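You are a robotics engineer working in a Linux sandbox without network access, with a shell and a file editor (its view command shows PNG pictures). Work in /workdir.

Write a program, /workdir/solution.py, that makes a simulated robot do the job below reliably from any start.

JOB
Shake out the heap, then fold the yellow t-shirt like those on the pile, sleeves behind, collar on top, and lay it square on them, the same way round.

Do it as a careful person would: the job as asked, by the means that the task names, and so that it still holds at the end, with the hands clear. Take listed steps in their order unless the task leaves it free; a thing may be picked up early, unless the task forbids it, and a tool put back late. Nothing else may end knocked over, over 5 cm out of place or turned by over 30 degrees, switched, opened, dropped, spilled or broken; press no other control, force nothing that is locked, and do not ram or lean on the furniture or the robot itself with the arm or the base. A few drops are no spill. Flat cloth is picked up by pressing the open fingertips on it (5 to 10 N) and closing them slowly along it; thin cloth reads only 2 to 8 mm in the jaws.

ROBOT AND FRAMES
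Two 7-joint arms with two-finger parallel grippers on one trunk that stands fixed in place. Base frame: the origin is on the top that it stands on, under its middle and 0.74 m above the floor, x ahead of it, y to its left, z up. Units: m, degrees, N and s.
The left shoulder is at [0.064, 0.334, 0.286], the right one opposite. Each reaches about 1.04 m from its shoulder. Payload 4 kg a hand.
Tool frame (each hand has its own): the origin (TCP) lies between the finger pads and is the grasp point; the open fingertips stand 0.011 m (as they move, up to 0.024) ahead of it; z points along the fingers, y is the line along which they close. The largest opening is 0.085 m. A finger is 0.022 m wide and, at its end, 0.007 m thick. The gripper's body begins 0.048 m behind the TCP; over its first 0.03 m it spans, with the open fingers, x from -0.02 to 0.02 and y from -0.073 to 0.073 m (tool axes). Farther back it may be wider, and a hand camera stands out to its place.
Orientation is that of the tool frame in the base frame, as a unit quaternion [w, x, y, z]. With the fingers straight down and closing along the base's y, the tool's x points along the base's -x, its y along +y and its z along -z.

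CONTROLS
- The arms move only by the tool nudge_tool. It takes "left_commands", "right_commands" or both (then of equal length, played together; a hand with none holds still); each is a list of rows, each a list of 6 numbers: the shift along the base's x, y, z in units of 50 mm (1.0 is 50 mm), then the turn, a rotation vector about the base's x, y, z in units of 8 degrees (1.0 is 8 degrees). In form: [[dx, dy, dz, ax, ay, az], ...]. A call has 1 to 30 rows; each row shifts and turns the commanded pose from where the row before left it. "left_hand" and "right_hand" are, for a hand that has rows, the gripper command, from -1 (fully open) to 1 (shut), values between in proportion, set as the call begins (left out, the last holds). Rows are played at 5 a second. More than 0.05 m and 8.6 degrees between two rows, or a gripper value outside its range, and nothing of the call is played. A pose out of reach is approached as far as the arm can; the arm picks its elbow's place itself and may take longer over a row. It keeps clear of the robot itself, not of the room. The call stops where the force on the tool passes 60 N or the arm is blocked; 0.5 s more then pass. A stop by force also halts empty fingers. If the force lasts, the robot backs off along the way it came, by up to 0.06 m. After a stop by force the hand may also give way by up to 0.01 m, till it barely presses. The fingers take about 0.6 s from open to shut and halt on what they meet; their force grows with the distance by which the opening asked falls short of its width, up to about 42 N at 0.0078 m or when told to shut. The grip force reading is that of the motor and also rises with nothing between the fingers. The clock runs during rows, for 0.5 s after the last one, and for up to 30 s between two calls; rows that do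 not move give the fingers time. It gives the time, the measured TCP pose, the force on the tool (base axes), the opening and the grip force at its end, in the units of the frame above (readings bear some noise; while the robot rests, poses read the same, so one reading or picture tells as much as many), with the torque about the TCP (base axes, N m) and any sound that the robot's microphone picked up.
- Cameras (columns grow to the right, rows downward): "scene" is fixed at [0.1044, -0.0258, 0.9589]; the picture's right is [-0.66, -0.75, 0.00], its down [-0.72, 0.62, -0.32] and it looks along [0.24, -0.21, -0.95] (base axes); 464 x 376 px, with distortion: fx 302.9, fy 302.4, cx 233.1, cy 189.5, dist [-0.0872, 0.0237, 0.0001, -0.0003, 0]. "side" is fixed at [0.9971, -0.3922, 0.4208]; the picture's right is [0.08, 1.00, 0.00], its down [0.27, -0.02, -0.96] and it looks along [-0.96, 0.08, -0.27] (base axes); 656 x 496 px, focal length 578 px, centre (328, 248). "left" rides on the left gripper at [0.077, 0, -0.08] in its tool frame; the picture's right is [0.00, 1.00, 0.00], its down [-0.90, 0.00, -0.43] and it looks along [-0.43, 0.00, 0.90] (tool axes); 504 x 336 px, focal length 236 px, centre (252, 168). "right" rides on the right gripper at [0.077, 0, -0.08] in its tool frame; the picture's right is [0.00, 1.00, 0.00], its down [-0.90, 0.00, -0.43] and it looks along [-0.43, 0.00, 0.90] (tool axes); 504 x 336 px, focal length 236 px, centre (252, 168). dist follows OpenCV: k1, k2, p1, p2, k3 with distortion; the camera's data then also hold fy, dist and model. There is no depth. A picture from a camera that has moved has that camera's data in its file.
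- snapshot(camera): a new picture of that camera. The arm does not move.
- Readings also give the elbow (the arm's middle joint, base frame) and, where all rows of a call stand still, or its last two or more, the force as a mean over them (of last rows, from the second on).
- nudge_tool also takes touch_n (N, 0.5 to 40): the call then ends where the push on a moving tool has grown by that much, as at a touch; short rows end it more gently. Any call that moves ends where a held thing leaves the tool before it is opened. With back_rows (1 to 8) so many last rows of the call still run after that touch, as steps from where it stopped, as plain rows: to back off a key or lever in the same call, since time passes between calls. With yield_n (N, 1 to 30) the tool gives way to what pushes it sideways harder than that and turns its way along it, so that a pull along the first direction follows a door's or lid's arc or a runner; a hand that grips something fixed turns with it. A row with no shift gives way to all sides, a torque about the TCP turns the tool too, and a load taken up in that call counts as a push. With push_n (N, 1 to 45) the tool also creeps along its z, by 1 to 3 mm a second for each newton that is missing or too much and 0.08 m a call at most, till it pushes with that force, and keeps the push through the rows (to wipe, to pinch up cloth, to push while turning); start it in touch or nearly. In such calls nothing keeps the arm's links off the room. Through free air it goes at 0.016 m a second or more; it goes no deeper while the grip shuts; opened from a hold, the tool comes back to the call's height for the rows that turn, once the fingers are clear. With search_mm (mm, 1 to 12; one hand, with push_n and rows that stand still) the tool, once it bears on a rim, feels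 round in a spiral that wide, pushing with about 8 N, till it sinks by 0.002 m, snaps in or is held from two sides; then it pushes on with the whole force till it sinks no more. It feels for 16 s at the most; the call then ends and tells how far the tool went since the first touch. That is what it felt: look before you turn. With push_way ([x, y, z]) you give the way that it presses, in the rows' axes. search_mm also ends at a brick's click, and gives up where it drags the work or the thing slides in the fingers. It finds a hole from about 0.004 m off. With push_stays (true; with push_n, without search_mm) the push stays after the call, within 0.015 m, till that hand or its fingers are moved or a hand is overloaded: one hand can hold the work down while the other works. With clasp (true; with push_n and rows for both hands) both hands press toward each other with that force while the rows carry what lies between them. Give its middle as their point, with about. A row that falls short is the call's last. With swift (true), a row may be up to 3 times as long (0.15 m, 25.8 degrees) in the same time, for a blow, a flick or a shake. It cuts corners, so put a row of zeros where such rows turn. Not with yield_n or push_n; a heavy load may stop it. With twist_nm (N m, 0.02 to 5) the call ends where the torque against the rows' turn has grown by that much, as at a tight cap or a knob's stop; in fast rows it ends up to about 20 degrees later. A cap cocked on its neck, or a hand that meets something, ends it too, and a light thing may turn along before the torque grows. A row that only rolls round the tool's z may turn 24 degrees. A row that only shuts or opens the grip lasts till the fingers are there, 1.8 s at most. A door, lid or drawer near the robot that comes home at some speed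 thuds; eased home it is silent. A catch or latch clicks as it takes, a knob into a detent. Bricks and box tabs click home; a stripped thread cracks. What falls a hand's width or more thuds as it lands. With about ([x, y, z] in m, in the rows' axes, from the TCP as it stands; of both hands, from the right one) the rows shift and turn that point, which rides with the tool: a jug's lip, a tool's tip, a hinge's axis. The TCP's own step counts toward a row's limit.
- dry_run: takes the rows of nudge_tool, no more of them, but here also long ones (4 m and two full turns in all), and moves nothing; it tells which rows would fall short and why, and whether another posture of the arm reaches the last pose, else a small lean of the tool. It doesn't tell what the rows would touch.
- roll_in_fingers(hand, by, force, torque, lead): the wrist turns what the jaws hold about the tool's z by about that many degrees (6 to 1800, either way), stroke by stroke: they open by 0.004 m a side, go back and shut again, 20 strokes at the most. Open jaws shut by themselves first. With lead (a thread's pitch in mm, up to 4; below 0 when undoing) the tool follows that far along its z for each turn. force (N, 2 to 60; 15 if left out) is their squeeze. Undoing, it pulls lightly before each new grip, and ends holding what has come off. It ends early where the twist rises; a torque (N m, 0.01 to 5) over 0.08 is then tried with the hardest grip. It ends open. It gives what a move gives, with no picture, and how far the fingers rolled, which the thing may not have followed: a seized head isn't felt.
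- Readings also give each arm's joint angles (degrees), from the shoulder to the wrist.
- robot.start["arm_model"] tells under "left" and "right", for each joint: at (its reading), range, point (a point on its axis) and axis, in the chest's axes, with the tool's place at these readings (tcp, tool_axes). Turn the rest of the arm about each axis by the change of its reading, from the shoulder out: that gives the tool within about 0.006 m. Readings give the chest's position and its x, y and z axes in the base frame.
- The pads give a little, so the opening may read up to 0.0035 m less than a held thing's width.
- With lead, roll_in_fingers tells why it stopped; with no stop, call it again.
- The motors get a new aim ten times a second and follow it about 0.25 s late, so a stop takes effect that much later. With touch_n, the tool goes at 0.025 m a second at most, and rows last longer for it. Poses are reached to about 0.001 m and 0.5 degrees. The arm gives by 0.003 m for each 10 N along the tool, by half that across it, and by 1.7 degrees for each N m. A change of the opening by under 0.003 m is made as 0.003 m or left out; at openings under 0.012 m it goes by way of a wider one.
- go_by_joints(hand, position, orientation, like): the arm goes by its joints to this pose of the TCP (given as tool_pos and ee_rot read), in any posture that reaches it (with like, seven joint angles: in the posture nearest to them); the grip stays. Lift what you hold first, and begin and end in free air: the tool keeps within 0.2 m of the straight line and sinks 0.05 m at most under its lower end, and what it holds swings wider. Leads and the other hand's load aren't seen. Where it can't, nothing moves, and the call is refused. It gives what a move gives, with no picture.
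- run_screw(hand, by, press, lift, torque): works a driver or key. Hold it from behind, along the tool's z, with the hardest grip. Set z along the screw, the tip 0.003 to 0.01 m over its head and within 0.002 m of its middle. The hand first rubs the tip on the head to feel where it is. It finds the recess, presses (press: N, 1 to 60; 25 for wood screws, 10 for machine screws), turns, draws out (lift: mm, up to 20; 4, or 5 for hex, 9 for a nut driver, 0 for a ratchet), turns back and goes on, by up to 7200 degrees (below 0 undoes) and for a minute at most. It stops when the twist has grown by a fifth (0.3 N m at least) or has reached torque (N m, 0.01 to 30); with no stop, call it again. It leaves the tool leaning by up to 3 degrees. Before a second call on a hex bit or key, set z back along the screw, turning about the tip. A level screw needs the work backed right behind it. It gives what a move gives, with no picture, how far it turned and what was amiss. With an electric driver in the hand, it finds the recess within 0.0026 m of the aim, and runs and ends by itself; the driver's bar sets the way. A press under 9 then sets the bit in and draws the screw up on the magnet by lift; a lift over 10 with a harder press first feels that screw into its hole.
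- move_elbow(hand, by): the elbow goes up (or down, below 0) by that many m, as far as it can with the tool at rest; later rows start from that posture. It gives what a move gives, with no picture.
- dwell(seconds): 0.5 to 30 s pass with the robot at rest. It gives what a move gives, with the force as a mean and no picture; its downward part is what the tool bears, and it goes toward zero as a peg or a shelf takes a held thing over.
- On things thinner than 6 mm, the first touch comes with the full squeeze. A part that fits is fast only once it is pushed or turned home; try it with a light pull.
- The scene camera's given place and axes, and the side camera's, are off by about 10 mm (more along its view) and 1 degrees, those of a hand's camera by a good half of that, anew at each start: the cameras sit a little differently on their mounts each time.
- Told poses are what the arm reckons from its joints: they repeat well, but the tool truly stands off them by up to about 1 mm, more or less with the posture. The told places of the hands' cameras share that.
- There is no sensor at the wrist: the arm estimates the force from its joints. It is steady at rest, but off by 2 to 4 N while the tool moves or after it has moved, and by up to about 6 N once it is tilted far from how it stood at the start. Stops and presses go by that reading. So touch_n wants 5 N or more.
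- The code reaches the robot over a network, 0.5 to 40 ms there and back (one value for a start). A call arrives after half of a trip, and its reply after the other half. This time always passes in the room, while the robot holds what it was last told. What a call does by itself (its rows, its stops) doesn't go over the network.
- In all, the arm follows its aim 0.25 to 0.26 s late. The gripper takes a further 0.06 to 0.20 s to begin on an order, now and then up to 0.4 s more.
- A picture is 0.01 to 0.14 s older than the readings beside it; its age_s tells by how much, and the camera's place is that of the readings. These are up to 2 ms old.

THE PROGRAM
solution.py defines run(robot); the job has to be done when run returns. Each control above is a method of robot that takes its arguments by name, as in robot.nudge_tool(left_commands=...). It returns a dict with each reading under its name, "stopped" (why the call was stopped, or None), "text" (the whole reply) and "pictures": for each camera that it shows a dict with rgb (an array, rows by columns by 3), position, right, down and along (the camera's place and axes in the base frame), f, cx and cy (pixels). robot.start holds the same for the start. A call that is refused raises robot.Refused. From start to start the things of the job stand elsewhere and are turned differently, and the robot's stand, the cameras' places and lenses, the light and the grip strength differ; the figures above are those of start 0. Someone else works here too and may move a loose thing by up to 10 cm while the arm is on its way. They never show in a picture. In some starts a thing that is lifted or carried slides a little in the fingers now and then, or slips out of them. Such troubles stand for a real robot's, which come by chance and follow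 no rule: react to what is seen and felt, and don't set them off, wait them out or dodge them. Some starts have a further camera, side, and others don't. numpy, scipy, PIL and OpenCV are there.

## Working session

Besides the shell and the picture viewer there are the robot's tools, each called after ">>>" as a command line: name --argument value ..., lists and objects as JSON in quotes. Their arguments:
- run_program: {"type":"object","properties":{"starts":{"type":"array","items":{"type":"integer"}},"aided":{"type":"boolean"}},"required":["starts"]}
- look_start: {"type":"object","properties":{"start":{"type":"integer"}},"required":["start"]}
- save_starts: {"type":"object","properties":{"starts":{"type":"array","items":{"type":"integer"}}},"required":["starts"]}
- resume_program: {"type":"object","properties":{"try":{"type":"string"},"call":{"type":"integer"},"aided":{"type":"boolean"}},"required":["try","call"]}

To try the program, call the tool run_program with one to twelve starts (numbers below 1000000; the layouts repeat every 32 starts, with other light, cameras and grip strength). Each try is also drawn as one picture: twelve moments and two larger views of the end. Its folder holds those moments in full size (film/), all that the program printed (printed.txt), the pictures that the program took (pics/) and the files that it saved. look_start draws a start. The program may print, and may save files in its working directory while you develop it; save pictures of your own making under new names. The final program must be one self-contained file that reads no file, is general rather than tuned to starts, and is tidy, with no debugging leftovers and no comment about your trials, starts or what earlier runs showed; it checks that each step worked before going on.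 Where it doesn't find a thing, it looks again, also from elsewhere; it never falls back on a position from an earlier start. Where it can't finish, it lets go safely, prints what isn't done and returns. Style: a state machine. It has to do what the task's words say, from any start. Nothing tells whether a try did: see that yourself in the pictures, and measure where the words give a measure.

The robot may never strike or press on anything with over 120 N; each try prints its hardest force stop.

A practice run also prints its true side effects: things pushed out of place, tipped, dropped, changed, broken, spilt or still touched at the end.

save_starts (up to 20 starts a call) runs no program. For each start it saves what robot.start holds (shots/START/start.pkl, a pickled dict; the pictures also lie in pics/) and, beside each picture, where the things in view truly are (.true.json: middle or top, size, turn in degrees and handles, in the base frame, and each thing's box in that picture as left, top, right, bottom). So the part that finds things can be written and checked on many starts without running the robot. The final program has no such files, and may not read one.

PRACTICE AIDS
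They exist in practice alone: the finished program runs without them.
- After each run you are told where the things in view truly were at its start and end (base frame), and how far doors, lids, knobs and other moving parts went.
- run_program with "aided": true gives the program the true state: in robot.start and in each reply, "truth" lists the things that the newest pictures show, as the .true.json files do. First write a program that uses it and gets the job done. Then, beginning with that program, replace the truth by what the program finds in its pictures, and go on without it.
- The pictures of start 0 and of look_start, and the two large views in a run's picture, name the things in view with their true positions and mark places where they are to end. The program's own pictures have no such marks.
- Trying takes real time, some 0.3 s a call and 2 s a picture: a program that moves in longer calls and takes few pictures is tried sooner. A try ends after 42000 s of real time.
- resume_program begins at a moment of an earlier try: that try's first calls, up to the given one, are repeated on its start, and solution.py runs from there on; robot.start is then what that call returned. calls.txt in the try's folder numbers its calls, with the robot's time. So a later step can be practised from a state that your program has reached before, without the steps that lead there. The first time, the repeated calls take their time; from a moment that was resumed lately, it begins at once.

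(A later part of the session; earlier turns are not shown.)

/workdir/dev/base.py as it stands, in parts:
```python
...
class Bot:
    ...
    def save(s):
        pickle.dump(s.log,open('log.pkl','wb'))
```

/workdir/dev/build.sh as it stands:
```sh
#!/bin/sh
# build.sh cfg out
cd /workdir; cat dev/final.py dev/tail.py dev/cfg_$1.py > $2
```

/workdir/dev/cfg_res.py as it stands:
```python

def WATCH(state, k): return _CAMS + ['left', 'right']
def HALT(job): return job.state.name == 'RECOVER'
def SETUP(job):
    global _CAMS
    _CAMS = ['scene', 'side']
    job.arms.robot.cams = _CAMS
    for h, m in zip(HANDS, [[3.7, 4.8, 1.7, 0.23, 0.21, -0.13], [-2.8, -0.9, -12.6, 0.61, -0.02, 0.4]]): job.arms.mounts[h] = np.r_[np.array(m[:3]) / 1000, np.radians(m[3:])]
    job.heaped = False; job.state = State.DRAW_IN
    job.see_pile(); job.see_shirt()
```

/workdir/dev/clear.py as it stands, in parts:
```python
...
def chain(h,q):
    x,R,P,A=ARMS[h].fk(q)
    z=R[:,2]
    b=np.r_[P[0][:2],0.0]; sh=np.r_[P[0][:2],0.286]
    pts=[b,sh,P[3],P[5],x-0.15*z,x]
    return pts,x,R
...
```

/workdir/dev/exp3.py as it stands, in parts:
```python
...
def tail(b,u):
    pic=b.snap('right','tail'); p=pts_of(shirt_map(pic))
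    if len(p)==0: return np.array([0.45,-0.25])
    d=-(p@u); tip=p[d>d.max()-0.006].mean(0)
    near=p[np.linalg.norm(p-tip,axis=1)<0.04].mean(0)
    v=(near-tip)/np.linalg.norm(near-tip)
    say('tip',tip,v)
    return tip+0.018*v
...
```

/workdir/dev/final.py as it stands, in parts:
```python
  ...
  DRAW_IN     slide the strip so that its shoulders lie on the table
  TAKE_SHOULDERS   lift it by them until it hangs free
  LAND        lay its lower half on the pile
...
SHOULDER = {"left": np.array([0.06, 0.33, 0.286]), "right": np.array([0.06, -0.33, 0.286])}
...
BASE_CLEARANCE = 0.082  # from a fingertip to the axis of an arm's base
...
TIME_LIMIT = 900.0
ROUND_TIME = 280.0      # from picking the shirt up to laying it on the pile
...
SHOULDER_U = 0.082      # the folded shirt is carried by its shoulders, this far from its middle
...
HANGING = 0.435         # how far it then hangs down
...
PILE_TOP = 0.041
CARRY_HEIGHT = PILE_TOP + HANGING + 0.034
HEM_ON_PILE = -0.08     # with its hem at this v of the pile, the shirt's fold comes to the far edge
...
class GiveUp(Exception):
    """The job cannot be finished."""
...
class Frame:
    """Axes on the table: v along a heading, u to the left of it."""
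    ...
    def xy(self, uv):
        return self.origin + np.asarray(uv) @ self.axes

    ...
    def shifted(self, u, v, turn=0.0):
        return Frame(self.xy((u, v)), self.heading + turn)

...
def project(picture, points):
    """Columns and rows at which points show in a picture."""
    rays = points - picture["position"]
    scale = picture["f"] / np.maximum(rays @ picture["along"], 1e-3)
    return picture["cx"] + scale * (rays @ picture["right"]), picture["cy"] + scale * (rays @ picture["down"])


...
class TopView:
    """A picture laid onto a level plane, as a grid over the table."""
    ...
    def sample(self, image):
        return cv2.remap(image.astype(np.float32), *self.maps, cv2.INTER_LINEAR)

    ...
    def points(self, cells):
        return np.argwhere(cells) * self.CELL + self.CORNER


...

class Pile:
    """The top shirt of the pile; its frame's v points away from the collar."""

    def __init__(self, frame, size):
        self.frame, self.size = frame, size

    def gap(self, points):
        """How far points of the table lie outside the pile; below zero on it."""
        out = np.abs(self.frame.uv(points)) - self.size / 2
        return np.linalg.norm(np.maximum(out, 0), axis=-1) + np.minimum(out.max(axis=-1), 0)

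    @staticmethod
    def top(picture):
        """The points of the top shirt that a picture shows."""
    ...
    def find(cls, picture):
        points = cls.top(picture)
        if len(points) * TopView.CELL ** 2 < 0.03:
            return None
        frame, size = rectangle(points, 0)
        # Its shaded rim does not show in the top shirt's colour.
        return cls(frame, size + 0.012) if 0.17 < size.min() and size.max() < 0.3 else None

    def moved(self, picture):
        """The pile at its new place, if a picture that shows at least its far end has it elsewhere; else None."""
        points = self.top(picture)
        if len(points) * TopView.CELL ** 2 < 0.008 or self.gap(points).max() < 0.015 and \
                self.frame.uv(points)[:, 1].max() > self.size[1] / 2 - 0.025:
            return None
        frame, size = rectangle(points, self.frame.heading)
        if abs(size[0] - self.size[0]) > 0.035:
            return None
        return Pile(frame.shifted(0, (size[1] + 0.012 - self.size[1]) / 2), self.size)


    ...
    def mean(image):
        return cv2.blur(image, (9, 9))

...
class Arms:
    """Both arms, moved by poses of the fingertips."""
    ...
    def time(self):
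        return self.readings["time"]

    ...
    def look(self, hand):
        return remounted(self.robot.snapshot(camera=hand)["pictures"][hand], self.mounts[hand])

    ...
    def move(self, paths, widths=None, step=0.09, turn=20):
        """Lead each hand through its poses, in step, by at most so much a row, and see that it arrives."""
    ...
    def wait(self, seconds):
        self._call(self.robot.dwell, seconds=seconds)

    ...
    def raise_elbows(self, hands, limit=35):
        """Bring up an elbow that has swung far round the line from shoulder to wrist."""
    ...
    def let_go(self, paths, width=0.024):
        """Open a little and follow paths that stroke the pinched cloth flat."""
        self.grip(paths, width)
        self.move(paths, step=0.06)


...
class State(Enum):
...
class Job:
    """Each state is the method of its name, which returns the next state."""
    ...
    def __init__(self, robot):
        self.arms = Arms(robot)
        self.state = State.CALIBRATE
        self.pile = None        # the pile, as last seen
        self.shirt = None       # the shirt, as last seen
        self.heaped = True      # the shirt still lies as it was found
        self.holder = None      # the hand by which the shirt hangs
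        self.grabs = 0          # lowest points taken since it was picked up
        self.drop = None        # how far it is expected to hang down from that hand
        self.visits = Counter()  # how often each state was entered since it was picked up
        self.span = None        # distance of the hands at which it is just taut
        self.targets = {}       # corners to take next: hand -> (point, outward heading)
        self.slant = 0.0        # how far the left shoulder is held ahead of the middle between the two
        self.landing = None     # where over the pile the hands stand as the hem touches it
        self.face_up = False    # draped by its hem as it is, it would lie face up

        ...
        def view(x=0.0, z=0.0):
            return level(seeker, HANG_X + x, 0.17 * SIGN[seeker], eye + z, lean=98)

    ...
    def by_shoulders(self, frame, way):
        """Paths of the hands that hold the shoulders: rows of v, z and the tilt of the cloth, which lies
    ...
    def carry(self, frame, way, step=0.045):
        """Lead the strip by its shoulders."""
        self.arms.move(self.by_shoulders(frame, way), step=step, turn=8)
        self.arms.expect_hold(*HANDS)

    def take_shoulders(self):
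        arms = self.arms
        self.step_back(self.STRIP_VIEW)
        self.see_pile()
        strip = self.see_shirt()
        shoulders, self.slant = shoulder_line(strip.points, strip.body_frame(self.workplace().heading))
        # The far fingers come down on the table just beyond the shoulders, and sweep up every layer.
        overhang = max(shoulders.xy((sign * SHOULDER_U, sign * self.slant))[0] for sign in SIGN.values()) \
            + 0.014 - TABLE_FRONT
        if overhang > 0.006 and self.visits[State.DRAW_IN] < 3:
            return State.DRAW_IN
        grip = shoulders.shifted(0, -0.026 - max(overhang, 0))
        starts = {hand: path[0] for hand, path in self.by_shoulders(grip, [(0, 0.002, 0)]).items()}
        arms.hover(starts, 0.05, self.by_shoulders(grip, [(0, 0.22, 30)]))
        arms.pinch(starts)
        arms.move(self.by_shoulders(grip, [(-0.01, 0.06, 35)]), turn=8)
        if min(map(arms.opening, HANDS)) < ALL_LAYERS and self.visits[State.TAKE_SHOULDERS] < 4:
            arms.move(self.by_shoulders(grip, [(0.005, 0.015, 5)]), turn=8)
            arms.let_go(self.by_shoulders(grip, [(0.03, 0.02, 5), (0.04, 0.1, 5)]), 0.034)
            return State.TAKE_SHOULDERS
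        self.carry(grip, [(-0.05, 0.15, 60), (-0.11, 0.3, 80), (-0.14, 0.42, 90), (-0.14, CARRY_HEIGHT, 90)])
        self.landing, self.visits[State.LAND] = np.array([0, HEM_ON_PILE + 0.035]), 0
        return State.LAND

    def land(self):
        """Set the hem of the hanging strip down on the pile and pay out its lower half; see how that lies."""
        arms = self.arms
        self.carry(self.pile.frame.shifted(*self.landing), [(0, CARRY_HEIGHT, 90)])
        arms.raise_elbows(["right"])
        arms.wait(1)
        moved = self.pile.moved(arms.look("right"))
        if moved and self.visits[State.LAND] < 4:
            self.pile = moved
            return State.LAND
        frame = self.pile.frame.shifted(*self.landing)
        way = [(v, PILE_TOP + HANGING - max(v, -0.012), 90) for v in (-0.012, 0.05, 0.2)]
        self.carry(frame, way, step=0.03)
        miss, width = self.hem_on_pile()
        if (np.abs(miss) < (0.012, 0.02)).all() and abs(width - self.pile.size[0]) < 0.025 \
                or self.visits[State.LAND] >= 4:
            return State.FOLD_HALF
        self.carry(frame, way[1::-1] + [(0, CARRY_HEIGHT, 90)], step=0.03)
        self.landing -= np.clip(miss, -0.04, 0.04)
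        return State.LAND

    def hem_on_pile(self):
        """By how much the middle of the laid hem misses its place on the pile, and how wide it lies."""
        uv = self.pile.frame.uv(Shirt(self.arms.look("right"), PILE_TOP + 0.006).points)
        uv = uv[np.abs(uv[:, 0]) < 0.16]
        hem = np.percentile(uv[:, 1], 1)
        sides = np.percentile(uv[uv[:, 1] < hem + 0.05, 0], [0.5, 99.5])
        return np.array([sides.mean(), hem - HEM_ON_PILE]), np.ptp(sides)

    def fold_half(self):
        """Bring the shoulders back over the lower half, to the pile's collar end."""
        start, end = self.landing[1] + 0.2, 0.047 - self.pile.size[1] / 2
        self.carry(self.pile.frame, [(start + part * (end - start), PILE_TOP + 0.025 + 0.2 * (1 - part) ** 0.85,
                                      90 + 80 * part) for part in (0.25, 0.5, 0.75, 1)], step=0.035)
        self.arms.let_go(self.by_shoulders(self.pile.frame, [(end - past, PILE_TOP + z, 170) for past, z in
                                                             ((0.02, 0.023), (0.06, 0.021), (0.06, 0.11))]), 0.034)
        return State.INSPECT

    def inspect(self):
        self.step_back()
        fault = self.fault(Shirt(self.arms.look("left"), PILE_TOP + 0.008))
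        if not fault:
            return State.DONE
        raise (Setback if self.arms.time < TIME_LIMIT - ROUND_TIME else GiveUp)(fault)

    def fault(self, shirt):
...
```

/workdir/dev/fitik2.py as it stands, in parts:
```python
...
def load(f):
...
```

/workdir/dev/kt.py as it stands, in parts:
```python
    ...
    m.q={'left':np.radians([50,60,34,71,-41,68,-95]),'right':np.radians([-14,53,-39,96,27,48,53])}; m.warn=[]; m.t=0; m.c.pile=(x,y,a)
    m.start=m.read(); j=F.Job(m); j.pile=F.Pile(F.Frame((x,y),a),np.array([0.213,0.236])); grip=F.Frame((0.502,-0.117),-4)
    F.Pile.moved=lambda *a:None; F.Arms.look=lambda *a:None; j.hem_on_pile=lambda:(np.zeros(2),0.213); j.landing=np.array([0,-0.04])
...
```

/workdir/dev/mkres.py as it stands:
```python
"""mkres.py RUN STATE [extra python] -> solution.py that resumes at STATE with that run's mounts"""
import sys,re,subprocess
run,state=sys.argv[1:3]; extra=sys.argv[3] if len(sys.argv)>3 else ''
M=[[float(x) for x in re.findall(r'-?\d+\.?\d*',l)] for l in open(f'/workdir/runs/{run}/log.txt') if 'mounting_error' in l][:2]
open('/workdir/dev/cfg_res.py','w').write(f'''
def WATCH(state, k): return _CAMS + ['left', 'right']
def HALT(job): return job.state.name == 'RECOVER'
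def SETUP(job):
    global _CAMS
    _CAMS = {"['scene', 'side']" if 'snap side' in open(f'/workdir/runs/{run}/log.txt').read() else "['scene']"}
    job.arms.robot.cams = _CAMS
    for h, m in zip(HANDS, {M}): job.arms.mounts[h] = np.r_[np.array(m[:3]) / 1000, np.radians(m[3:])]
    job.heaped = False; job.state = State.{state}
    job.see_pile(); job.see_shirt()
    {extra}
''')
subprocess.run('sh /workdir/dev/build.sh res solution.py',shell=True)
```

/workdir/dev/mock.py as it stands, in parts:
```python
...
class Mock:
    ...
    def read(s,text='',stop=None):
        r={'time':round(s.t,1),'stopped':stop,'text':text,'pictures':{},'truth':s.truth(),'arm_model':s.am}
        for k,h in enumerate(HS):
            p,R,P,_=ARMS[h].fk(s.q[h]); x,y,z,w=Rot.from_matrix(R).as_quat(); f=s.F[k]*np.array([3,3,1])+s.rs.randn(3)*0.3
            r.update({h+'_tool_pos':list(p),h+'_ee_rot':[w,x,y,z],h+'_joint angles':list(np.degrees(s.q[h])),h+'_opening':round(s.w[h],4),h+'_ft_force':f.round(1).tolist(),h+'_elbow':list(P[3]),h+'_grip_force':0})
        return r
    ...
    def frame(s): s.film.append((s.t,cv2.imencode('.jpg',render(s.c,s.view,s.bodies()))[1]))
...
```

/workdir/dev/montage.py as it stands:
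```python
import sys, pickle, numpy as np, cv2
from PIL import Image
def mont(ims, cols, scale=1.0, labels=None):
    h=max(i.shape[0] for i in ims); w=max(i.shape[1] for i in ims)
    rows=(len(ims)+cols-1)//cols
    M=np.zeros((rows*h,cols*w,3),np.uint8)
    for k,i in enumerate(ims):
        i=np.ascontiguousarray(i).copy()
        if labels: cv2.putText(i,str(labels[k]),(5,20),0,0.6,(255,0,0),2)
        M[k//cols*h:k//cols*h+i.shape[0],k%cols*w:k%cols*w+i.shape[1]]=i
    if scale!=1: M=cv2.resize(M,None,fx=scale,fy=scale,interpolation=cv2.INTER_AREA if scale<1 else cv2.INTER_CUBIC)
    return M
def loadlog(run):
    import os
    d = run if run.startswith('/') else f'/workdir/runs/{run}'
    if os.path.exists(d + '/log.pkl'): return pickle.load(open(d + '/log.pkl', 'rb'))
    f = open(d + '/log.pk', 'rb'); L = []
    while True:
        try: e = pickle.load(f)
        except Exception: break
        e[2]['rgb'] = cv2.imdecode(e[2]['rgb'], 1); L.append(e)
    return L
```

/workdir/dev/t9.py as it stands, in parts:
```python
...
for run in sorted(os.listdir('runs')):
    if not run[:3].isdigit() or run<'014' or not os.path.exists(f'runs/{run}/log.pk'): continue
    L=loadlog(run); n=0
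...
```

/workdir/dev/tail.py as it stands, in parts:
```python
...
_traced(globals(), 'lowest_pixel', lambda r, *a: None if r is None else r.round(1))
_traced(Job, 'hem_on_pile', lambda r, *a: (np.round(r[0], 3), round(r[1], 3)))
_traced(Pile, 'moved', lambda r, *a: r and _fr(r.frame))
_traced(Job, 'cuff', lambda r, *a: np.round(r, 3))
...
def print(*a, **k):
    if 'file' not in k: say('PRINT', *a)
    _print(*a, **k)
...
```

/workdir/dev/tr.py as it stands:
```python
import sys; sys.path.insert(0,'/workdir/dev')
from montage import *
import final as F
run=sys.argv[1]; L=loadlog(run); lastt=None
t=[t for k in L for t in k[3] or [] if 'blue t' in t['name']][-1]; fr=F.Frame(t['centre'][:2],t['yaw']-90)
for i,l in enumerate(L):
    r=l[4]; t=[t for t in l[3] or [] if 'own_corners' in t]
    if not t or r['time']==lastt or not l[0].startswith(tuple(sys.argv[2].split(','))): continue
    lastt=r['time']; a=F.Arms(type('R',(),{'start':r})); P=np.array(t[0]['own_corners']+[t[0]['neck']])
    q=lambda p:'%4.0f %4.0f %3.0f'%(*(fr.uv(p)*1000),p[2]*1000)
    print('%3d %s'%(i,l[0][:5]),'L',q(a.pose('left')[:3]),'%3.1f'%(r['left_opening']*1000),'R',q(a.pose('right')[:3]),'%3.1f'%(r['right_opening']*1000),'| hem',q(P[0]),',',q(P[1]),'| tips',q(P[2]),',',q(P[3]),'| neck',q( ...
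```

```bash
cd /workdir; cat > dev/kt2.py <<'E'
"""visibility in the right camera while landing, all piles"""
import sys; sys.path.insert(0,'/workdir/dev')
from mock import *
import mock as MK, final as F, pickle, cv2
from montage import loadlog, mont
from PIL import Image
P=pickle.load(open('/workdir/dev/piles_all.pkl','rb'))
bg=loadlog('021_start12')[83][2]['rgb'].copy(); bg[(bg.max(2)>70)|(np.indices(bg.shape[:2])[0]<190)]=200
A,B=bg.copy(),bg.copy()
m=Mock(0); m.c.tick=lambda:0; m.frame=lambda:0; m.capture=lambda h:None; m.sm={}
F.Arms.holds=lambda s,h:True
def cam(h):
    pts,p,R=chain(h,m.q[h]); return dict(position=p+R@[0.077,0,-0.08],right=R@[0,1,0],down=R@[-.9,0,-.43],along=R@[-.43,0,.9],f=236,cx=252,cy=168)
F.Arms.look=lambda s,h:cam(h)
def draw(im,pic,fr,uv):
    c,r=F.project(pic,np.c_[fr.xy(uv),np.full(len(uv),0.045)]); cv2.polylines(im,[np.c_[c,r].astype(np.int32)],True,tuple(map(int,np.random.randint(0,255,3))),1)
for k,(x,y,a) in sorted(P.items()):
    m.q={'left':np.radians([50,60,34,71,-41,68,-95]),'right':np.radians([-14,53,-39,96,27,48,53])}; m.warn=[]; m.t=0; m.c.pile=(x,y,a)
    m.start=m.read(); j=F.Job(m); fr=F.Frame((x,y),a); j.pile=F.Pile(fr,np.array([0.213,0.236])); grip=F.Frame((0.497,-0.117),-4)
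    F.Pile.moved=lambda s,pic:draw(A,pic,fr,[(-.105,0.03),(.105,.03),(.105,.12),(-.105,.12)])
    j.hem_on_pile=lambda:(draw(B,cam('right'),fr,[(-.11,-.1),(.11,-.1),(.11,-.03),(-.11,-.03)]),(np.zeros(2),0.213))[1]; j.landing=np.array([0,-0.045])
    try:
        j.arms.move(j.by_shoulders(grip,[(0,0.004,0)]),step=0.03,turn=6); j.carry(grip,[(-0.01,0.06,35),(-0.05, 0.15, 60), (-0.11, 0.3, 80), (-0.14, 0.42, 90), (-0.14, F.CARRY_HEIGHT, 90)]); j.land(); j.fold_half(); res='ok'
    except F.Setback as e: res=str(e)
    if res!='ok' or m.warn: print(k,(x,y,a),res,m.warn[:5])
Image.fromarray(mont([A,B],2,1.8,['hang','mid'])).save('/workdir/view/a.png')
E
python3 dev/kt2.py
```

```text
10 (0.29, 0.334, 29.0) ok [(17.3, 'OWNBASE left'), (17.3, 'SHORT left 0.01')]
```

View /workdir/view/a.png

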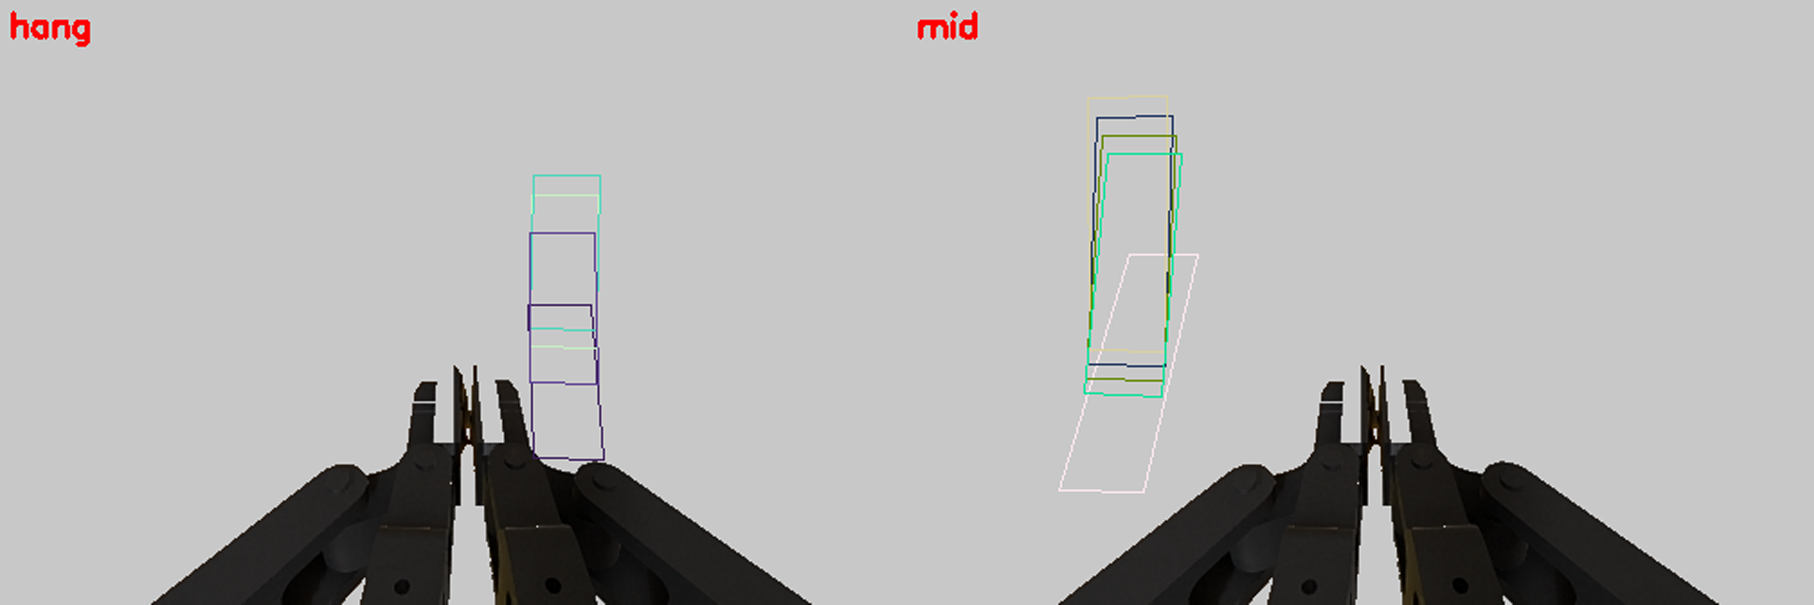

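```bash
cd /workdir; grep -n "OWNBASE" -B6 dev/mock.py | cut -c1-260; sed -i 's/F.Frame((0.502,-0.117),-4)/F.Frame((0.497,-0.117),-4)/' dev/kt.py; V=4 python3 dev/kt.py | tail -5 | cut -c1-200
cat > dev/t10.py <<'E'
import sys,os; sys.path.insert(0,'/workdir/dev')
from montage import *
import final as F
ims=[];lab=[];seen=set()
for run in sorted(os.listdir('runs')):
    if not run[:3].isdigit() or run<'014' or not os.path.exists(f'runs/{run}/log.pk'): continue
    L=loadlog(run); out=[]
    for i,l in enumerate(L):
        if l[1]=='left' and l[0] in('SURVEY','DRAPE','TAKE_SHOULDERS'):
            p=F.Pile.find(l[2])
            if not p: continue
            pic=l[2]; view=F.TopView(pic,F.PILE_TOP); g=np.log(view.sample(pic['rgb'].mean(axis=2))+8)
            e=np.maximum(cv2.GaussianBlur(g,(0,0),4)-cv2.GaussianBlur(g,(0,0),1),0)
            r=[]
            for turn in (180,0,90,-90):
                uv=p.frame.shifted(0,0,turn).uv(view.points(np.ones(view.SHAPE,bool))); half=p.size[int(turn%180==0)]/2
                m=(np.abs(uv[:,0])<0.05)&(uv[:,1]<half-0.025)&(uv[:,1]>half-0.075); r.append(np.sqrt((e.ravel()[m]**2).mean()))
            out.append(round(r[0]/max(r[1:]),2))
    print(run,out[:6])
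E
python3 dev/t10.py
```

```text
71-        d=clearance(s.q['left'],s.q['right'])
72-        if d[0]<0.11: s.txt.add('ARMS %.2f %s %s'%d)
73-        for h in HS:
74-            pts,p,R=chain(h,s.q[h]); S=np.r_[samp(pts[2:]),[p+R@[0.085,0,-0.09]]]
75-            if np.hypot(S[:,0],S[:,1]).min()<0.09: s.txt.add('POLE '+h)
76-            lo=S[S[:,2]<0.35]
77:            if len(lo) and np.linalg.norm(lo[:,:2]-pts[0][:2],axis=1).min()<0.11: s.txt.add('OWNBASE '+h)
   l [ 39  48  28 119   9 -16] e[0.13 0.73 0.41] [ 100  -74   49  101   53  108 -158] r [ 47  34  28 119 -28  43] e[ 0.38 -0.08  0.4 ] [ 39  74   2   2 -53  94  71]
   l [ 19  37   7 101 -15 -12] e[0.18 0.73 0.32] [ 105  -86   67  144   51   94 -175] r [ 27  23   7 143 -11  12] e[ 0.19 -0.05  0.57] [ 67  47  11  80 -30  53 101]
   l [ 19  37   7 101 -15 -12] e[0.18 0.73 0.32] [ 105  -86   67  144   51   94 -175] r [ 27  23   7 143 -11  12] e[ 0.19 -0.05  0.57] [ 67  47  11  80 -30  53 101]
   l [ 14  34  15 101 -15 -12] e[0.14 0.71 0.44] [ 100  -69   50  144   28   86 -174] r [ 22  20  15 143 -11  12] e[ 0.14 -0.1   0.63] [ 73  35  13  86 -28  57  95]
(0.29, 0.334, 29) ok j6 [116. 106.] pole [0.223 0.169] [(12.4, 'SHORT right 0.01'), (17.3, 'OWNBASE left'), (17.3, 'SHORT left 0.01')]
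014_start0 [np.float32(2.34), np.float32(2.25)]
014_start1 [np.float32(2.39), np.float32(2.01)]
014_start10 [np.float32(1.61), np.float32(1.82)]
014_start19 [np.float32(1.81), np.float32(2.36)]
014_start2 [np.float32(2.49), np.float32(2.01)]
014_start3 [np.float32(2.4)]
015_start0 [np.float32(2.35), np.float32(1.96), np.float32(1.57), np.float32(2.27), np.float32(2.2), np.float32(1.03)]
015_start1 [np.float32(2.33), np.float32(1.81), np.float32(2.01), np.float32(2.07), np.float32(1.95), np.float32(1.44)]
015_start10 [np.float32(1.72), np.float32(1.73), np.float32(1.28), np.float32(0.11), np.float32(0.45), np.float32(0.28)]
015_start12 [np.float32(2.47), np.float32(2.91), np.float32(2.88), np.float32(2.47), np.float32(2.6), np.float32(2.75)]
015_start19 [np.float32(1.86), np.float32(1.67), np.float32(1.71), np.float32(1.69), np.float32(1.84), np.float32(1.47)]
015_start2 [np.float32(2.42), np.float32(1.94), np.float32(1.34), np.float32(1.78), np.float32(0.49), np.float32(0.88)]
015_start3 [np.float32(2.42), np.float32(2.09), np.float32(1.63), np.float32(2.14), np.float32(1.11), np.float32(2.11)]
015_start9 [np.float32(2.19), np.float32(2.14), np.float32(1.38), np.float32(1.37), np.float32(1.63), np.float32(1.64)]
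016_start0 [np.float32(2.34)]
016_start1 [np.float32(2.46), np.float32(2.23)]
016_start11 [np.float32(1.52), np.float32(2.42)]
016_start19 [np.float32(2.09), np.float32(2.37)]
016_start20 [np.float32(1.64), np.float32(1.61)]
016_start4 [np.float32(2.06)]
017_start12 [np.float32(2.44), np.float32(2.35)]
017_start13 [np.float32(2.2), np.float32(2.71)]
017_start15 [np.float32(1.53), np.float32(2.15)]
017_start18 [np.float32(2.09), np.float32(2.19)]
017_start23 [np.float32(1.63), np.float32(1.64)]
017_start5 [np.float32(2.18), np.float32(2.37), np.float32(2.53)]
017_start6 [np.float32(1.51)]
018_start12 [np.float32(2.65)]
019_start12 [np.float32(3.04)]
020_start12 [np.float32(2.7)]
021_start12 [np.float32(2.69)]
```

```bash
cd /workdir; python3 - <<'E'
s=open('dev/final.py').read()
s=s.replace('''    """The top shirt of the pile; its frame's v points away from the collar."""

    def __init__(self, frame, size):
        self.frame, self.size = frame, size
''','''    """The top shirt of the pile; its frame's v points away from the robot."""

    def __init__(self, frame, size, collar_near=True):
        self.frame, self.size, self.collar_near = frame, size, collar_near
''')
s=s.replace('''        # Its shaded rim does not show in the top shirt's colour.
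        return cls(frame, size + 0.012) if 0.17 < size.min() and size.max() < 0.3 else None
''','''        if size.min() < 0.17 or size.max() > 0.3:
            return None
        near, *others = (seams(picture, frame.shifted(0, 0, turn)) for turn in (180, 0, 90, -90))
        return cls(frame, size + cls.RIM, near > 0.5 * max(others))
''')
s=s.replace('''    def __init__(self, frame, size, collar_near=True):''','''    RIM = 0.012     # its shaded rim does not show in its colour

    def __init__(self, frame, size, collar_near=True):''')
s=s.replace("return Pile(frame.shifted(0, (size[1] + 0.012 - self.size[1]) / 2), self.size)","return Pile(frame.shifted(0, (size[1] + self.RIM - self.size[1]) / 2), self.size, self.collar_near)")
s=s.replace('''class Pile:''','''def seams(picture, frame):
    """How much dark lines show on the pile, where its collar would be if that lay along a frame."""
    view = TopView(picture, PILE_TOP)
    shade = np.log(view.sample(picture["rgb"].mean(axis=2)) + 8)
    lines = np.maximum(cv2.GaussianBlur(shade, (0, 0), 4) - cv2.GaussianBlur(shade, (0, 0), 1), 0)
    collar = (np.abs(frame.uv(view.points(np.ones(view.SHAPE))) - (0, 0.06)) < (0.05, 0.022)).all(axis=1)
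    return np.linalg.norm(lines.ravel()[collar])


class Pile:''')
s=s.replace('''        if not fault:
            return State.DONE
        raise (Setback if self.arms.time < TIME_LIMIT - ROUND_TIME else GiveUp)(fault)
''','''        if fault:
            raise (Setback if self.arms.time < TIME_LIMIT - ROUND_TIME else GiveUp)(fault)
        if not self.pile.collar_near:
            raise GiveUp("the arms can only lay it with its collar toward the robot, and the pile lies otherwise")
        return State.DONE
''')
s=s.replace('''        self.arms.let_go(self.by_shoulders(self.pile.frame, [(end - past, PILE_TOP + z, 170) for past, z in
                                                             ((0.02, 0.023), (0.06, 0.021), (0.06, 0.11))]), 0.034)
''','''        room = np.linalg.norm(self.pile.frame.xy((SHOULDER_U, end)) - SHOULDER["left"][:2]) - BASE_CLEARANCE
        past = end - np.clip(room - 0.022, 0.02, 0.06)
        self.arms.let_go(self.by_shoulders(self.pile.frame, [(v, PILE_TOP + z, 170) for v, z in
                                                             ((end - 0.02, 0.023), (past, 0.021), (past, 0.11))]), 0.034)
''')
open('dev/final.py','w').write(s)
E
python3 - <<'E'
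import sys,os; sys.path.insert(0,'/workdir/dev')
from montage import *
import final as F
R=[]
for run in sorted(os.listdir('runs')):
    if not run[:3].isdigit() or run<'014' or run[:3]=='015' or not os.path.exists(f'runs/{run}/log.pk'): continue
    for l in loadlog(run):
        if l[1]=='left' and l[0] in('SURVEY','DRAPE','TAKE_SHOULDERS'):
            p=F.Pile.find(l[2])
            if p: r=[F.seams(l[2],p.frame.shifted(0,0,t)) for t in (180,0,90,-90)]; R.append(round(float(r[0]/max(r[1:])),1))
print(sorted(R))
E
python3 dev/kt2.py
python3 dev/mkres.py 017_start12 DRAW_IN "global HALT, WATCH; f0 = job.fault; job.fault = lambda s: (say('FAULT', f0(s)), 'forced')[1]; HALT = lambda j: j.state.name == 'LAY_OUT' or j.seen.count('REGRASP') > 1; WATCH = lambda st, k: ['side'] if st.value > 3 else ['side', 'scene']"; tail -3 solution.py
```

```text
[1.2, 1.4, 1.4, 1.4, 1.5, 1.6, 1.6, 1.6, 1.6, 1.7, 1.8, 1.8, 1.8, 1.9, 2.0, 2.0, 2.0, 2.0, 2.1, 2.1, 2.2, 2.2, 2.3, 2.3, 2.3, 2.3, 2.3, 2.4, 2.5, 2.6, 2.7, 2.7, 2.8, 2.8, 3.1, 3.1, 3.1, 3.2, 3.6]
10 (0.29, 0.334, 29.0) ok [(17.3, 'OWNBASE left')]
    job.heaped = False; job.state = State.DRAW_IN
    job.see_pile(); job.see_shirt()
    global HALT, WATCH; f0 = job.fault; job.fault = lambda s: (say('FAULT', f0(s)), 'forced')[1]; HALT = lambda j: j.state.name == 'LAY_OUT' or j.seen.count('REGRASP') > 1; WATCH = lambda st, k: ['side'] if st.value > 3 else ['side', 'scene']
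```

>>> resume_program --try "017_start12" --call 190 --aided true

```text
start 12: the program ran to its end; ended at 293 s after 124 calls; force stops 0; side effects: tw tee is still touched; picture: runs/022_start12/film.png
truly, at the start (base frame, m): yellow t-shirt middle [0.324, -0.142, 0.035], its own corners (two of the hem, then the upper outer ends) [[0.243, -0.137, 0.002], [0.319, -0.119, 0.001], [0.341, -0.24, 0.001], [0.263, -0.069, 0.003]], the middle of its top edge [0.415, -0.195, 0.002], 17% lying open; blue plug middle [0.345, -0.614, 0.006], turned 90.0 degrees; red plug middle [0.307, -0.626, 0.006], turned 90.0 degrees; yellow plug middle [0.269, -0.614, 0.006], turned 90.0 degrees; brown plug middle [0.231, -0.626, 0.006], turned 90.0 degrees; green plug middle [0.193, -0.602, 0.006], turned 90.0 degrees; folded blue t-shirt middle [0.391, 0.222, 0.031], turned 97.0 degrees; folded green t-shirt middle [0.378, 0.213, 0.01], turned 94.0 degrees
truly, at the end (base frame, m): yellow t-shirt middle [0.44, -0.148, 0.453], its own corners (two of the hem, then the upper outer ends) [[0.449, -0.194, 0.607], [0.443, -0.195, 0.62], [0.459, -0.106, 0.321], [0.472, -0.222, 0.338]], the middle of its top edge [0.486, -0.156, 0.334], 9% lying open
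INSPECT: forced.
halted at REGRASP
```

```bash
cd /workdir; grep "STATE\|PRINT\|FAULT\|hem_on\|moved\|SHORT" runs/022_start12/log.txt | cut -c1-150; grep "pile \[" runs/022_start12/log.txt | tail -2; python3 dev/endv.py 022_start12; python3 -c "
from PIL import Image
a=Image.open('/workdir/view/a.png').crop((0,0,500,500));b=Image.open('/workdir/runs/022_start12/film.png')
c=Image.new('RGB',(b.width+500,b.height));c.paste(b,(0,0));c.paste(a,(b.width,0));c.save('/workdir/view/a.png')"
```

```text
STATE DRAW_IN t 170.5 face_up False span None grabs 0
STATE TAKE_SHOULDERS t 184.9 face_up False span None grabs 0
STATE LAND t 212.2 face_up False span None grabs 0
   > moved None
   > hem_on_pile (array([0.021, 0.002]), np.float64(0.198))
STATE LAND t 225.3 face_up False span None grabs 0
   > moved None
   > hem_on_pile (array([-0.003,  0.   ]), np.float64(0.202))
STATE FOLD_HALF t 230.6 face_up False span None grabs 0
STATE INSPECT t 237.8 face_up False span None grabs 0
FAULT None
PRINT INSPECT: forced.
STATE RECOVER t 246.2 face_up False span None grabs 0
STATE SURVEY t 248.7 face_up False span None grabs 0
STATE PICK_UP t 250.3 face_up False span None grabs 0
STATE REGRASP t 275.9 face_up False span None grabs 0
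STATE REGRASP t 293.1 face_up False span None grabs 1
PRINT halted at REGRASP
      pile [0.391, 0.222, 0.031] 7.0
      pile [0.391, 0.222, 0.031] 7.0
022_start12 edges off (near,far,right,left) [ 0.011 -0.003 -0.008 -0.003] size [0.217 0.23 ] turn -2.8 neck [ 0.002 -0.098] top 0.083 mid [-0.005  0.009]
```

View /workdir/view/a.png

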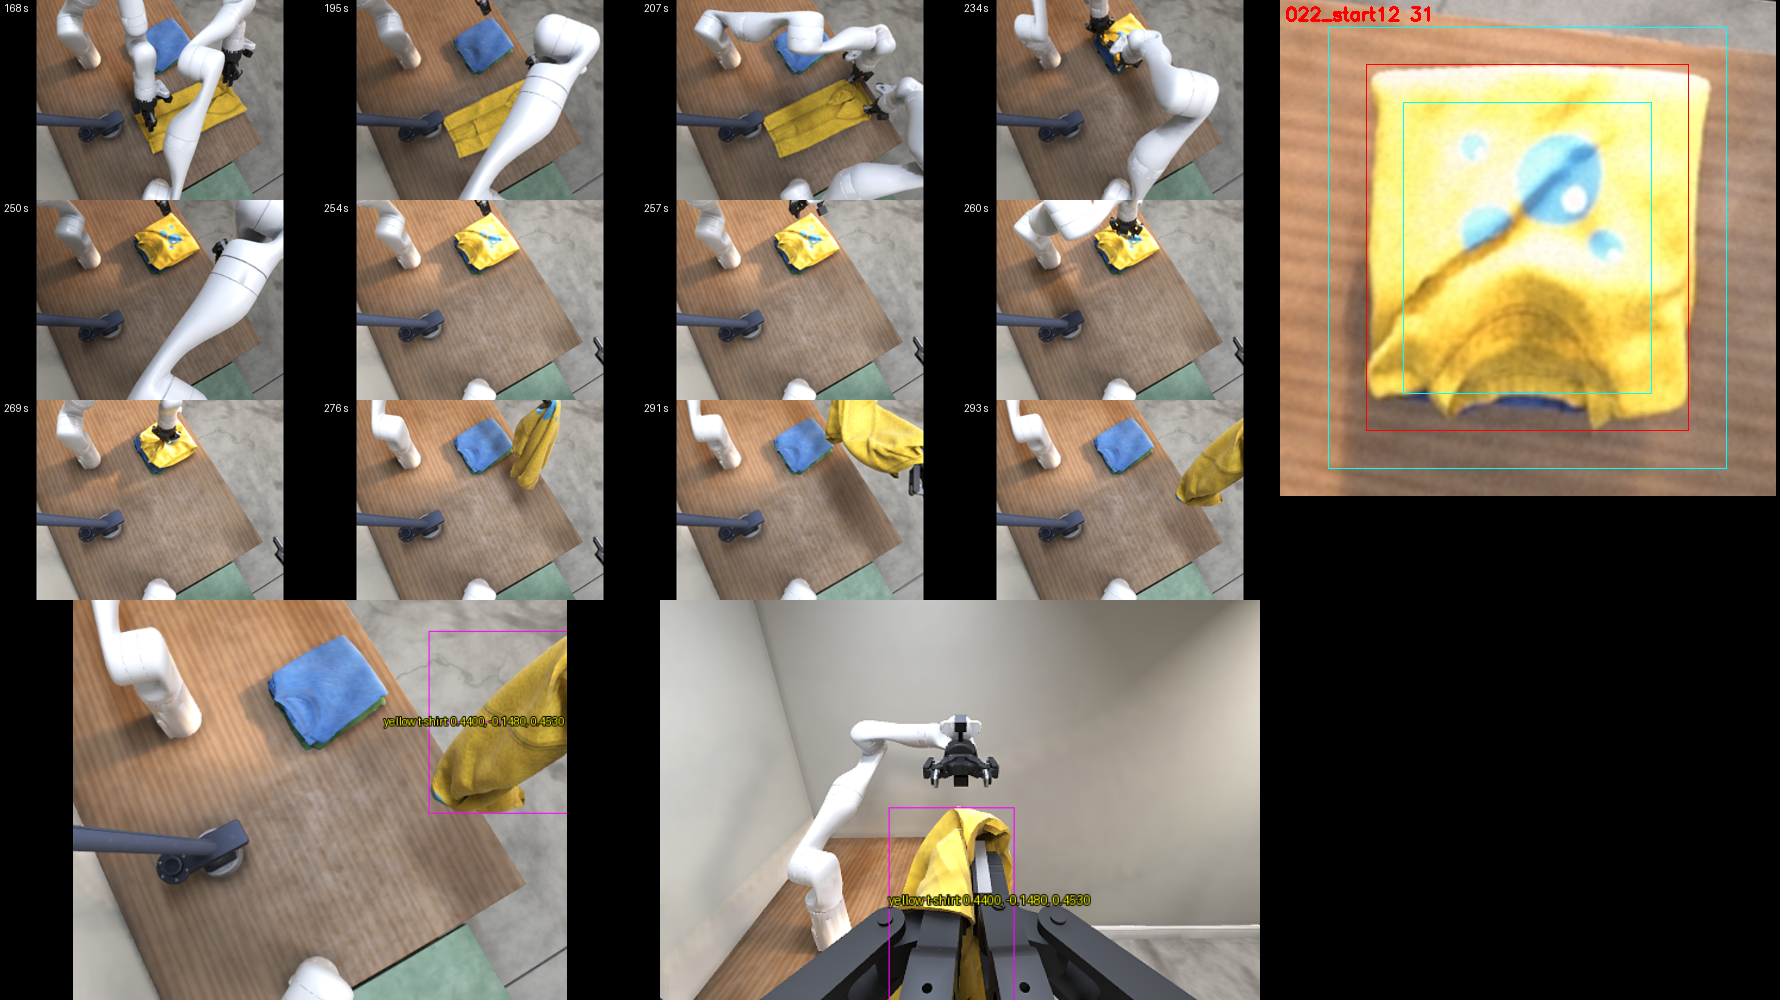

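```bash
cd /workdir; python3 - <<'E'
s=open('dev/final.py').read()
a=s.index('    def land(self):'); b=s.index('    def hem_on_pile')
s=s[:a]+'''    def land(self):
        """Set the hem of the hanging strip down on the pile and pay out its lower half; see how that lies."""
        arms, frame = self.arms, self.pile.frame.shifted(0, self.landing)
        last_try = self.visits[State.LAND] >= 4
        self.carry(frame, [(0, CARRY_HEIGHT, 90)])
        arms.raise_elbows(["right"])
        arms.wait(1)
        moved = self.pile.moved(arms.look("right"))
        if moved and not last_try:
            self.pile = moved
            return State.LAND
        way = [(v, PILE_TOP + HANGING - v, 90) for v in (-0.012, 0.05, 0.2)]
        self.carry(frame, way, step=0.03)
        aside, ahead, width = self.hem_on_pile()
        if last_try or abs(aside) < 0.012 and abs(ahead) < 0.018 and abs(width - self.pile.size[0]) < 0.025:
            return State.FOLD_HALF
        self.carry(frame, [way[1], way[0], (0, CARRY_HEIGHT, 90)], step=0.03)
        # A strip that hangs askew is swung straight by holding one shoulder higher.
        self.slant -= np.clip(aside, -0.04, 0.04) * SHOULDER_U / HANGING
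        self.landing -= np.clip(ahead, -0.04, 0.04)
        return State.LAND

'''+s[b:]
s=s.replace('''        """By how much the middle of the laid hem misses its place on the pile, and how wide it lies."""''','''        """How far the laid hem lies to the left of its place on the pile and beyond it, and how wide it lies."""''')
s=s.replace("return np.array([sides.mean(), hem - HEM_ON_PILE]), np.ptp(sides)","return sides.mean(), hem - HEM_ON_PILE, np.ptp(sides)")
s=s.replace("np.array([0, HEM_ON_PILE + 0.035]), 0","HEM_ON_PILE + 0.035, 0").replace("self.landing[1] + 0.2","self.landing + 0.2")
s=s.replace("# where over the pile the hands stand","# the v of the pile at which the hands stand")
open('dev/final.py','w').write(s)
t=open('dev/tail.py').read()
t=t.replace("lambda r, *a: (np.round(r[0], 3), round(r[1], 3)))\n_traced(Pile","lambda r, *a: (np.round(r, 3), 'slant', round(a[0].slant, 4)))\n_traced(Pile")
open('dev/tail.py','w').write(t)
E
sed -i 's/(np.zeros(2),0.213)/(0,0,0.213)/; s/j.landing=np.array(\[0,-0.04[5]*\])/j.landing=-0.045/' dev/kt.py dev/kt2.py; python3 dev/kt2.py
python3 dev/mkres.py 017_start12 DRAW_IN "global WATCH; WATCH = lambda st, k: ['side']"
```

```text
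10 (0.29, 0.334, 29.0) ok [(17.3, 'OWNBASE left')]
```

>>> resume_program --try "017_start12" --call 190 --aided true

```text
start 12: the program ran to its end; ended at 234 s after 54 calls; force stops 0; side effects: none; picture: runs/023_start12/film.png
truly, at the start (base frame, m): yellow t-shirt middle [0.324, -0.142, 0.035], its own corners (two of the hem, then the upper outer ends) [[0.243, -0.137, 0.002], [0.319, -0.119, 0.001], [0.341, -0.24, 0.001], [0.263, -0.069, 0.003]], the middle of its top edge [0.415, -0.195, 0.002], 17% lying open; blue plug middle [0.345, -0.614, 0.006], turned 90.0 degrees; red plug middle [0.307, -0.626, 0.006], turned 90.0 degrees; yellow plug middle [0.269, -0.614, 0.006], turned 90.0 degrees; brown plug middle [0.231, -0.626, 0.006], turned 90.0 degrees; green plug middle [0.193, -0.602, 0.006], turned 90.0 degrees; folded blue t-shirt middle [0.391, 0.222, 0.031], turned 97.0 degrees; folded green t-shirt middle [0.378, 0.213, 0.01], turned 94.0 degrees
truly, at the end (base frame, m): yellow t-shirt middle [0.402, 0.223, 0.056], its own corners (two of the hem, then the upper outer ends) [[0.315, 0.199, 0.044], [0.312, 0.265, 0.044], [0.377, 0.288, 0.062], [0.384, 0.154, 0.051]], the middle of its top edge [0.286, 0.21, 0.046], 27% lying open; folded blue t-shirt middle [0.391, 0.222, 0.031], turned 97.0 degrees; folded green t-shirt middle [0.378, 0.213, 0.01], turned 94.0 degrees
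The shirt lies folded on the pile.
```

```bash
cd /workdir; grep "STATE\|PRINT\|FAULT\|hem_on\|moved\|SHORT\|shoulder_l" runs/023_start12/log.txt | cut -c1-150; python3 dev/tr.py 023_start12 TAKE_SH,LAND,FOLD_H | tail -9;  python3 dev/endv.py 020_start12 021_start12 022_start12 023_start12
```

```text
STATE DRAW_IN t 170.5 face_up False span None grabs 0
STATE TAKE_SHOULDERS t 184.9 face_up False span None grabs 0
   > shoulder_line ('[0.521, -0.116] -3.6', np.float64(0.0003))
STATE LAND t 211.7 face_up False span None grabs 0
   > moved None
   > hem_on_pile (array([0.009, 0.008, 0.194]), 'slant', np.float64(0.0003))
STATE FOLD_HALF t 221.7 face_up False span None grabs 0
STATE INSPECT t 228.4 face_up False span None grabs 0
PRINT The shirt lies folded on the pile.
 15 TAKE_ L -266   77   3 3.6 R -425   46   3 6.4 | hem -299 -368  10 , -233 -361  17 | tips -290   14  17 , -359    3  10 | neck -352   92  14
 16 TAKE_ L -262   67  56 3.6 R -427   37  56 4.8 | hem -301 -366  10 , -232 -358  17 | tips -287   12  30 , -360    3  22 | neck -350   74  75
 17 TAKE_ L -241  -59 511 3.6 R -402  -91 509 4.8 | hem -331 -112  80 , -268 -105  69 | tips -224  -92 400 , -335  -84 427 | neck -323  -68 535
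 18 LANDw L   83  -47 510 3.6 R  -82  -48 511 4.8 | hem   -4  -72  82 ,   60  -93  69 | tips  100  -73 400 ,  -60 -111 430 | neck    0  -43 538
 19 LAND L   83  -47 510 3.6 R  -82  -48 511 4.8 | hem   -6  -71  81 ,   52  -85  68 | tips   95  -81 399 ,  -71 -106 427 | neck    0  -42 537
 20 LANDw L   81  153 278 3.6 R  -82  150 275 4.8 | hem  -18  -73  44 ,   54  -68  56 | tips   90  113 171 ,  -84   90 193 | neck   -3  163 297
 22 FOLD_ L   83  -71  65 3.6 R  -81  -71  66 4.8 | hem  -17  -78  43 ,   52  -75  43 | tips   67   -8  62 ,  -67  -15  50 | neck    0  -83  90
 23 FOLD_ L   83  -71  65 34.4 R  -81  -71  66 33.6 | hem  -14  -78  44 ,   53  -72  44 | tips   67   -5  62 ,  -67  -14  51 | neck    3 -102  45
 24 FOLD_ L   84 -132 151 34.4 R  -80 -134 152 33.6 | hem  -14  -78  44 ,   52  -73  44 | tips   67   -6  62 ,  -67  -15  51 | neck    1 -106  46
020_start12 edges off (near,far,right,left) [-0.016 -0.042  0.008  0.009] size [0.216 0.217] turn 0.1 neck [ 0.002 -0.122] top 0.079 mid [ 0.011 -0.023]
021_start12 edges off (near,far,right,left) [ 0.017  0.012  0.    -0.   ] size [0.211 0.237] turn -3.1 neck [ 0.003 -0.094] top 0.078 mid [-0.005  0.023]
022_start12 edges off (near,far,right,left) [ 0.011 -0.003 -0.008 -0.003] size [0.217 0.23 ] turn -2.8 neck [ 0.002 -0.098] top 0.083 mid [-0.005  0.009]
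023_start12 edges off (near,far,right,left) [ 0.008 -0.     0.002  0.001] size [0.214 0.235] turn -1.0 neck [ 0.001 -0.106] top 0.081 mid [-0.     0.011]
```

View /workdir/view/a.png

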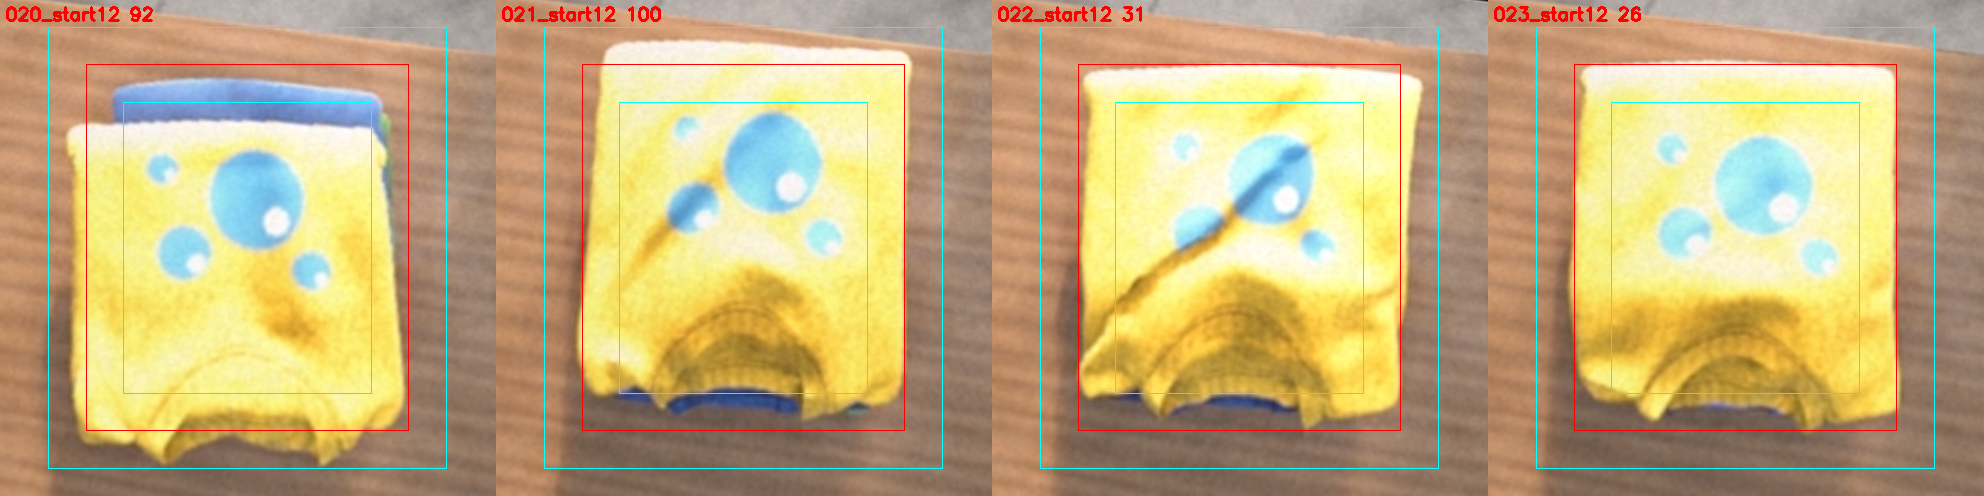

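```bash
cd /workdir; cat > dev/cfg_real.py <<'E'
def WATCH(state, k): return state.name not in ('CALIBRATE', 'SURVEY', 'INSPECT') and 'push_n' not in k
def HALT(job): return _time.time() - job.arms.robot.t0 > 16500 and job.state.value < State.FOLD_LEFT.value
def SETUP(job): pass
E
cp dev/final.py dev/final_v7.py; sh dev/build.sh mock mock/p.py; cd mock; (timeout 500 python3 ../dev/mock.py /workdir/mock/p.py 4 heap m1 | tail -5); grep "STATE\|PRINT" ../runs/m1/log.txt | cut -c1-80; cd ..; sh dev/build.sh real solution.py
```

```text
LAY_OUT: the laid shirt shows no known outline.
halted at RECOVER
m1 sim 65 real 200 x -0.400 -0.125 (-.122 .122) y -0.450 -0.032 (.1075) z 0.001 0.105 neck [-0.275 -0.229  0.001]
[]
STATE CALIBRATE t 0 face_up False span None grabs 0
STATE SURVEY t 6.7 face_up False span None grabs 0
STATE PICK_UP t 9.8 face_up False span None grabs 0
STATE REGRASP t 22.8 face_up False span None grabs 0
STATE REGRASP t 32.3 face_up False span None grabs 1
STATE REGRASP t 44.6 face_up False span None grabs 2
STATE LAY_OUT t 55.6 face_up False span 0.4798132055829837 grabs 3
PRINT LAY_OUT: the laid shirt shows no known outline.
STATE RECOVER t 65.4 face_up False span 0.4798132055829837 grabs 3
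PRINT halted at RECOVER
```

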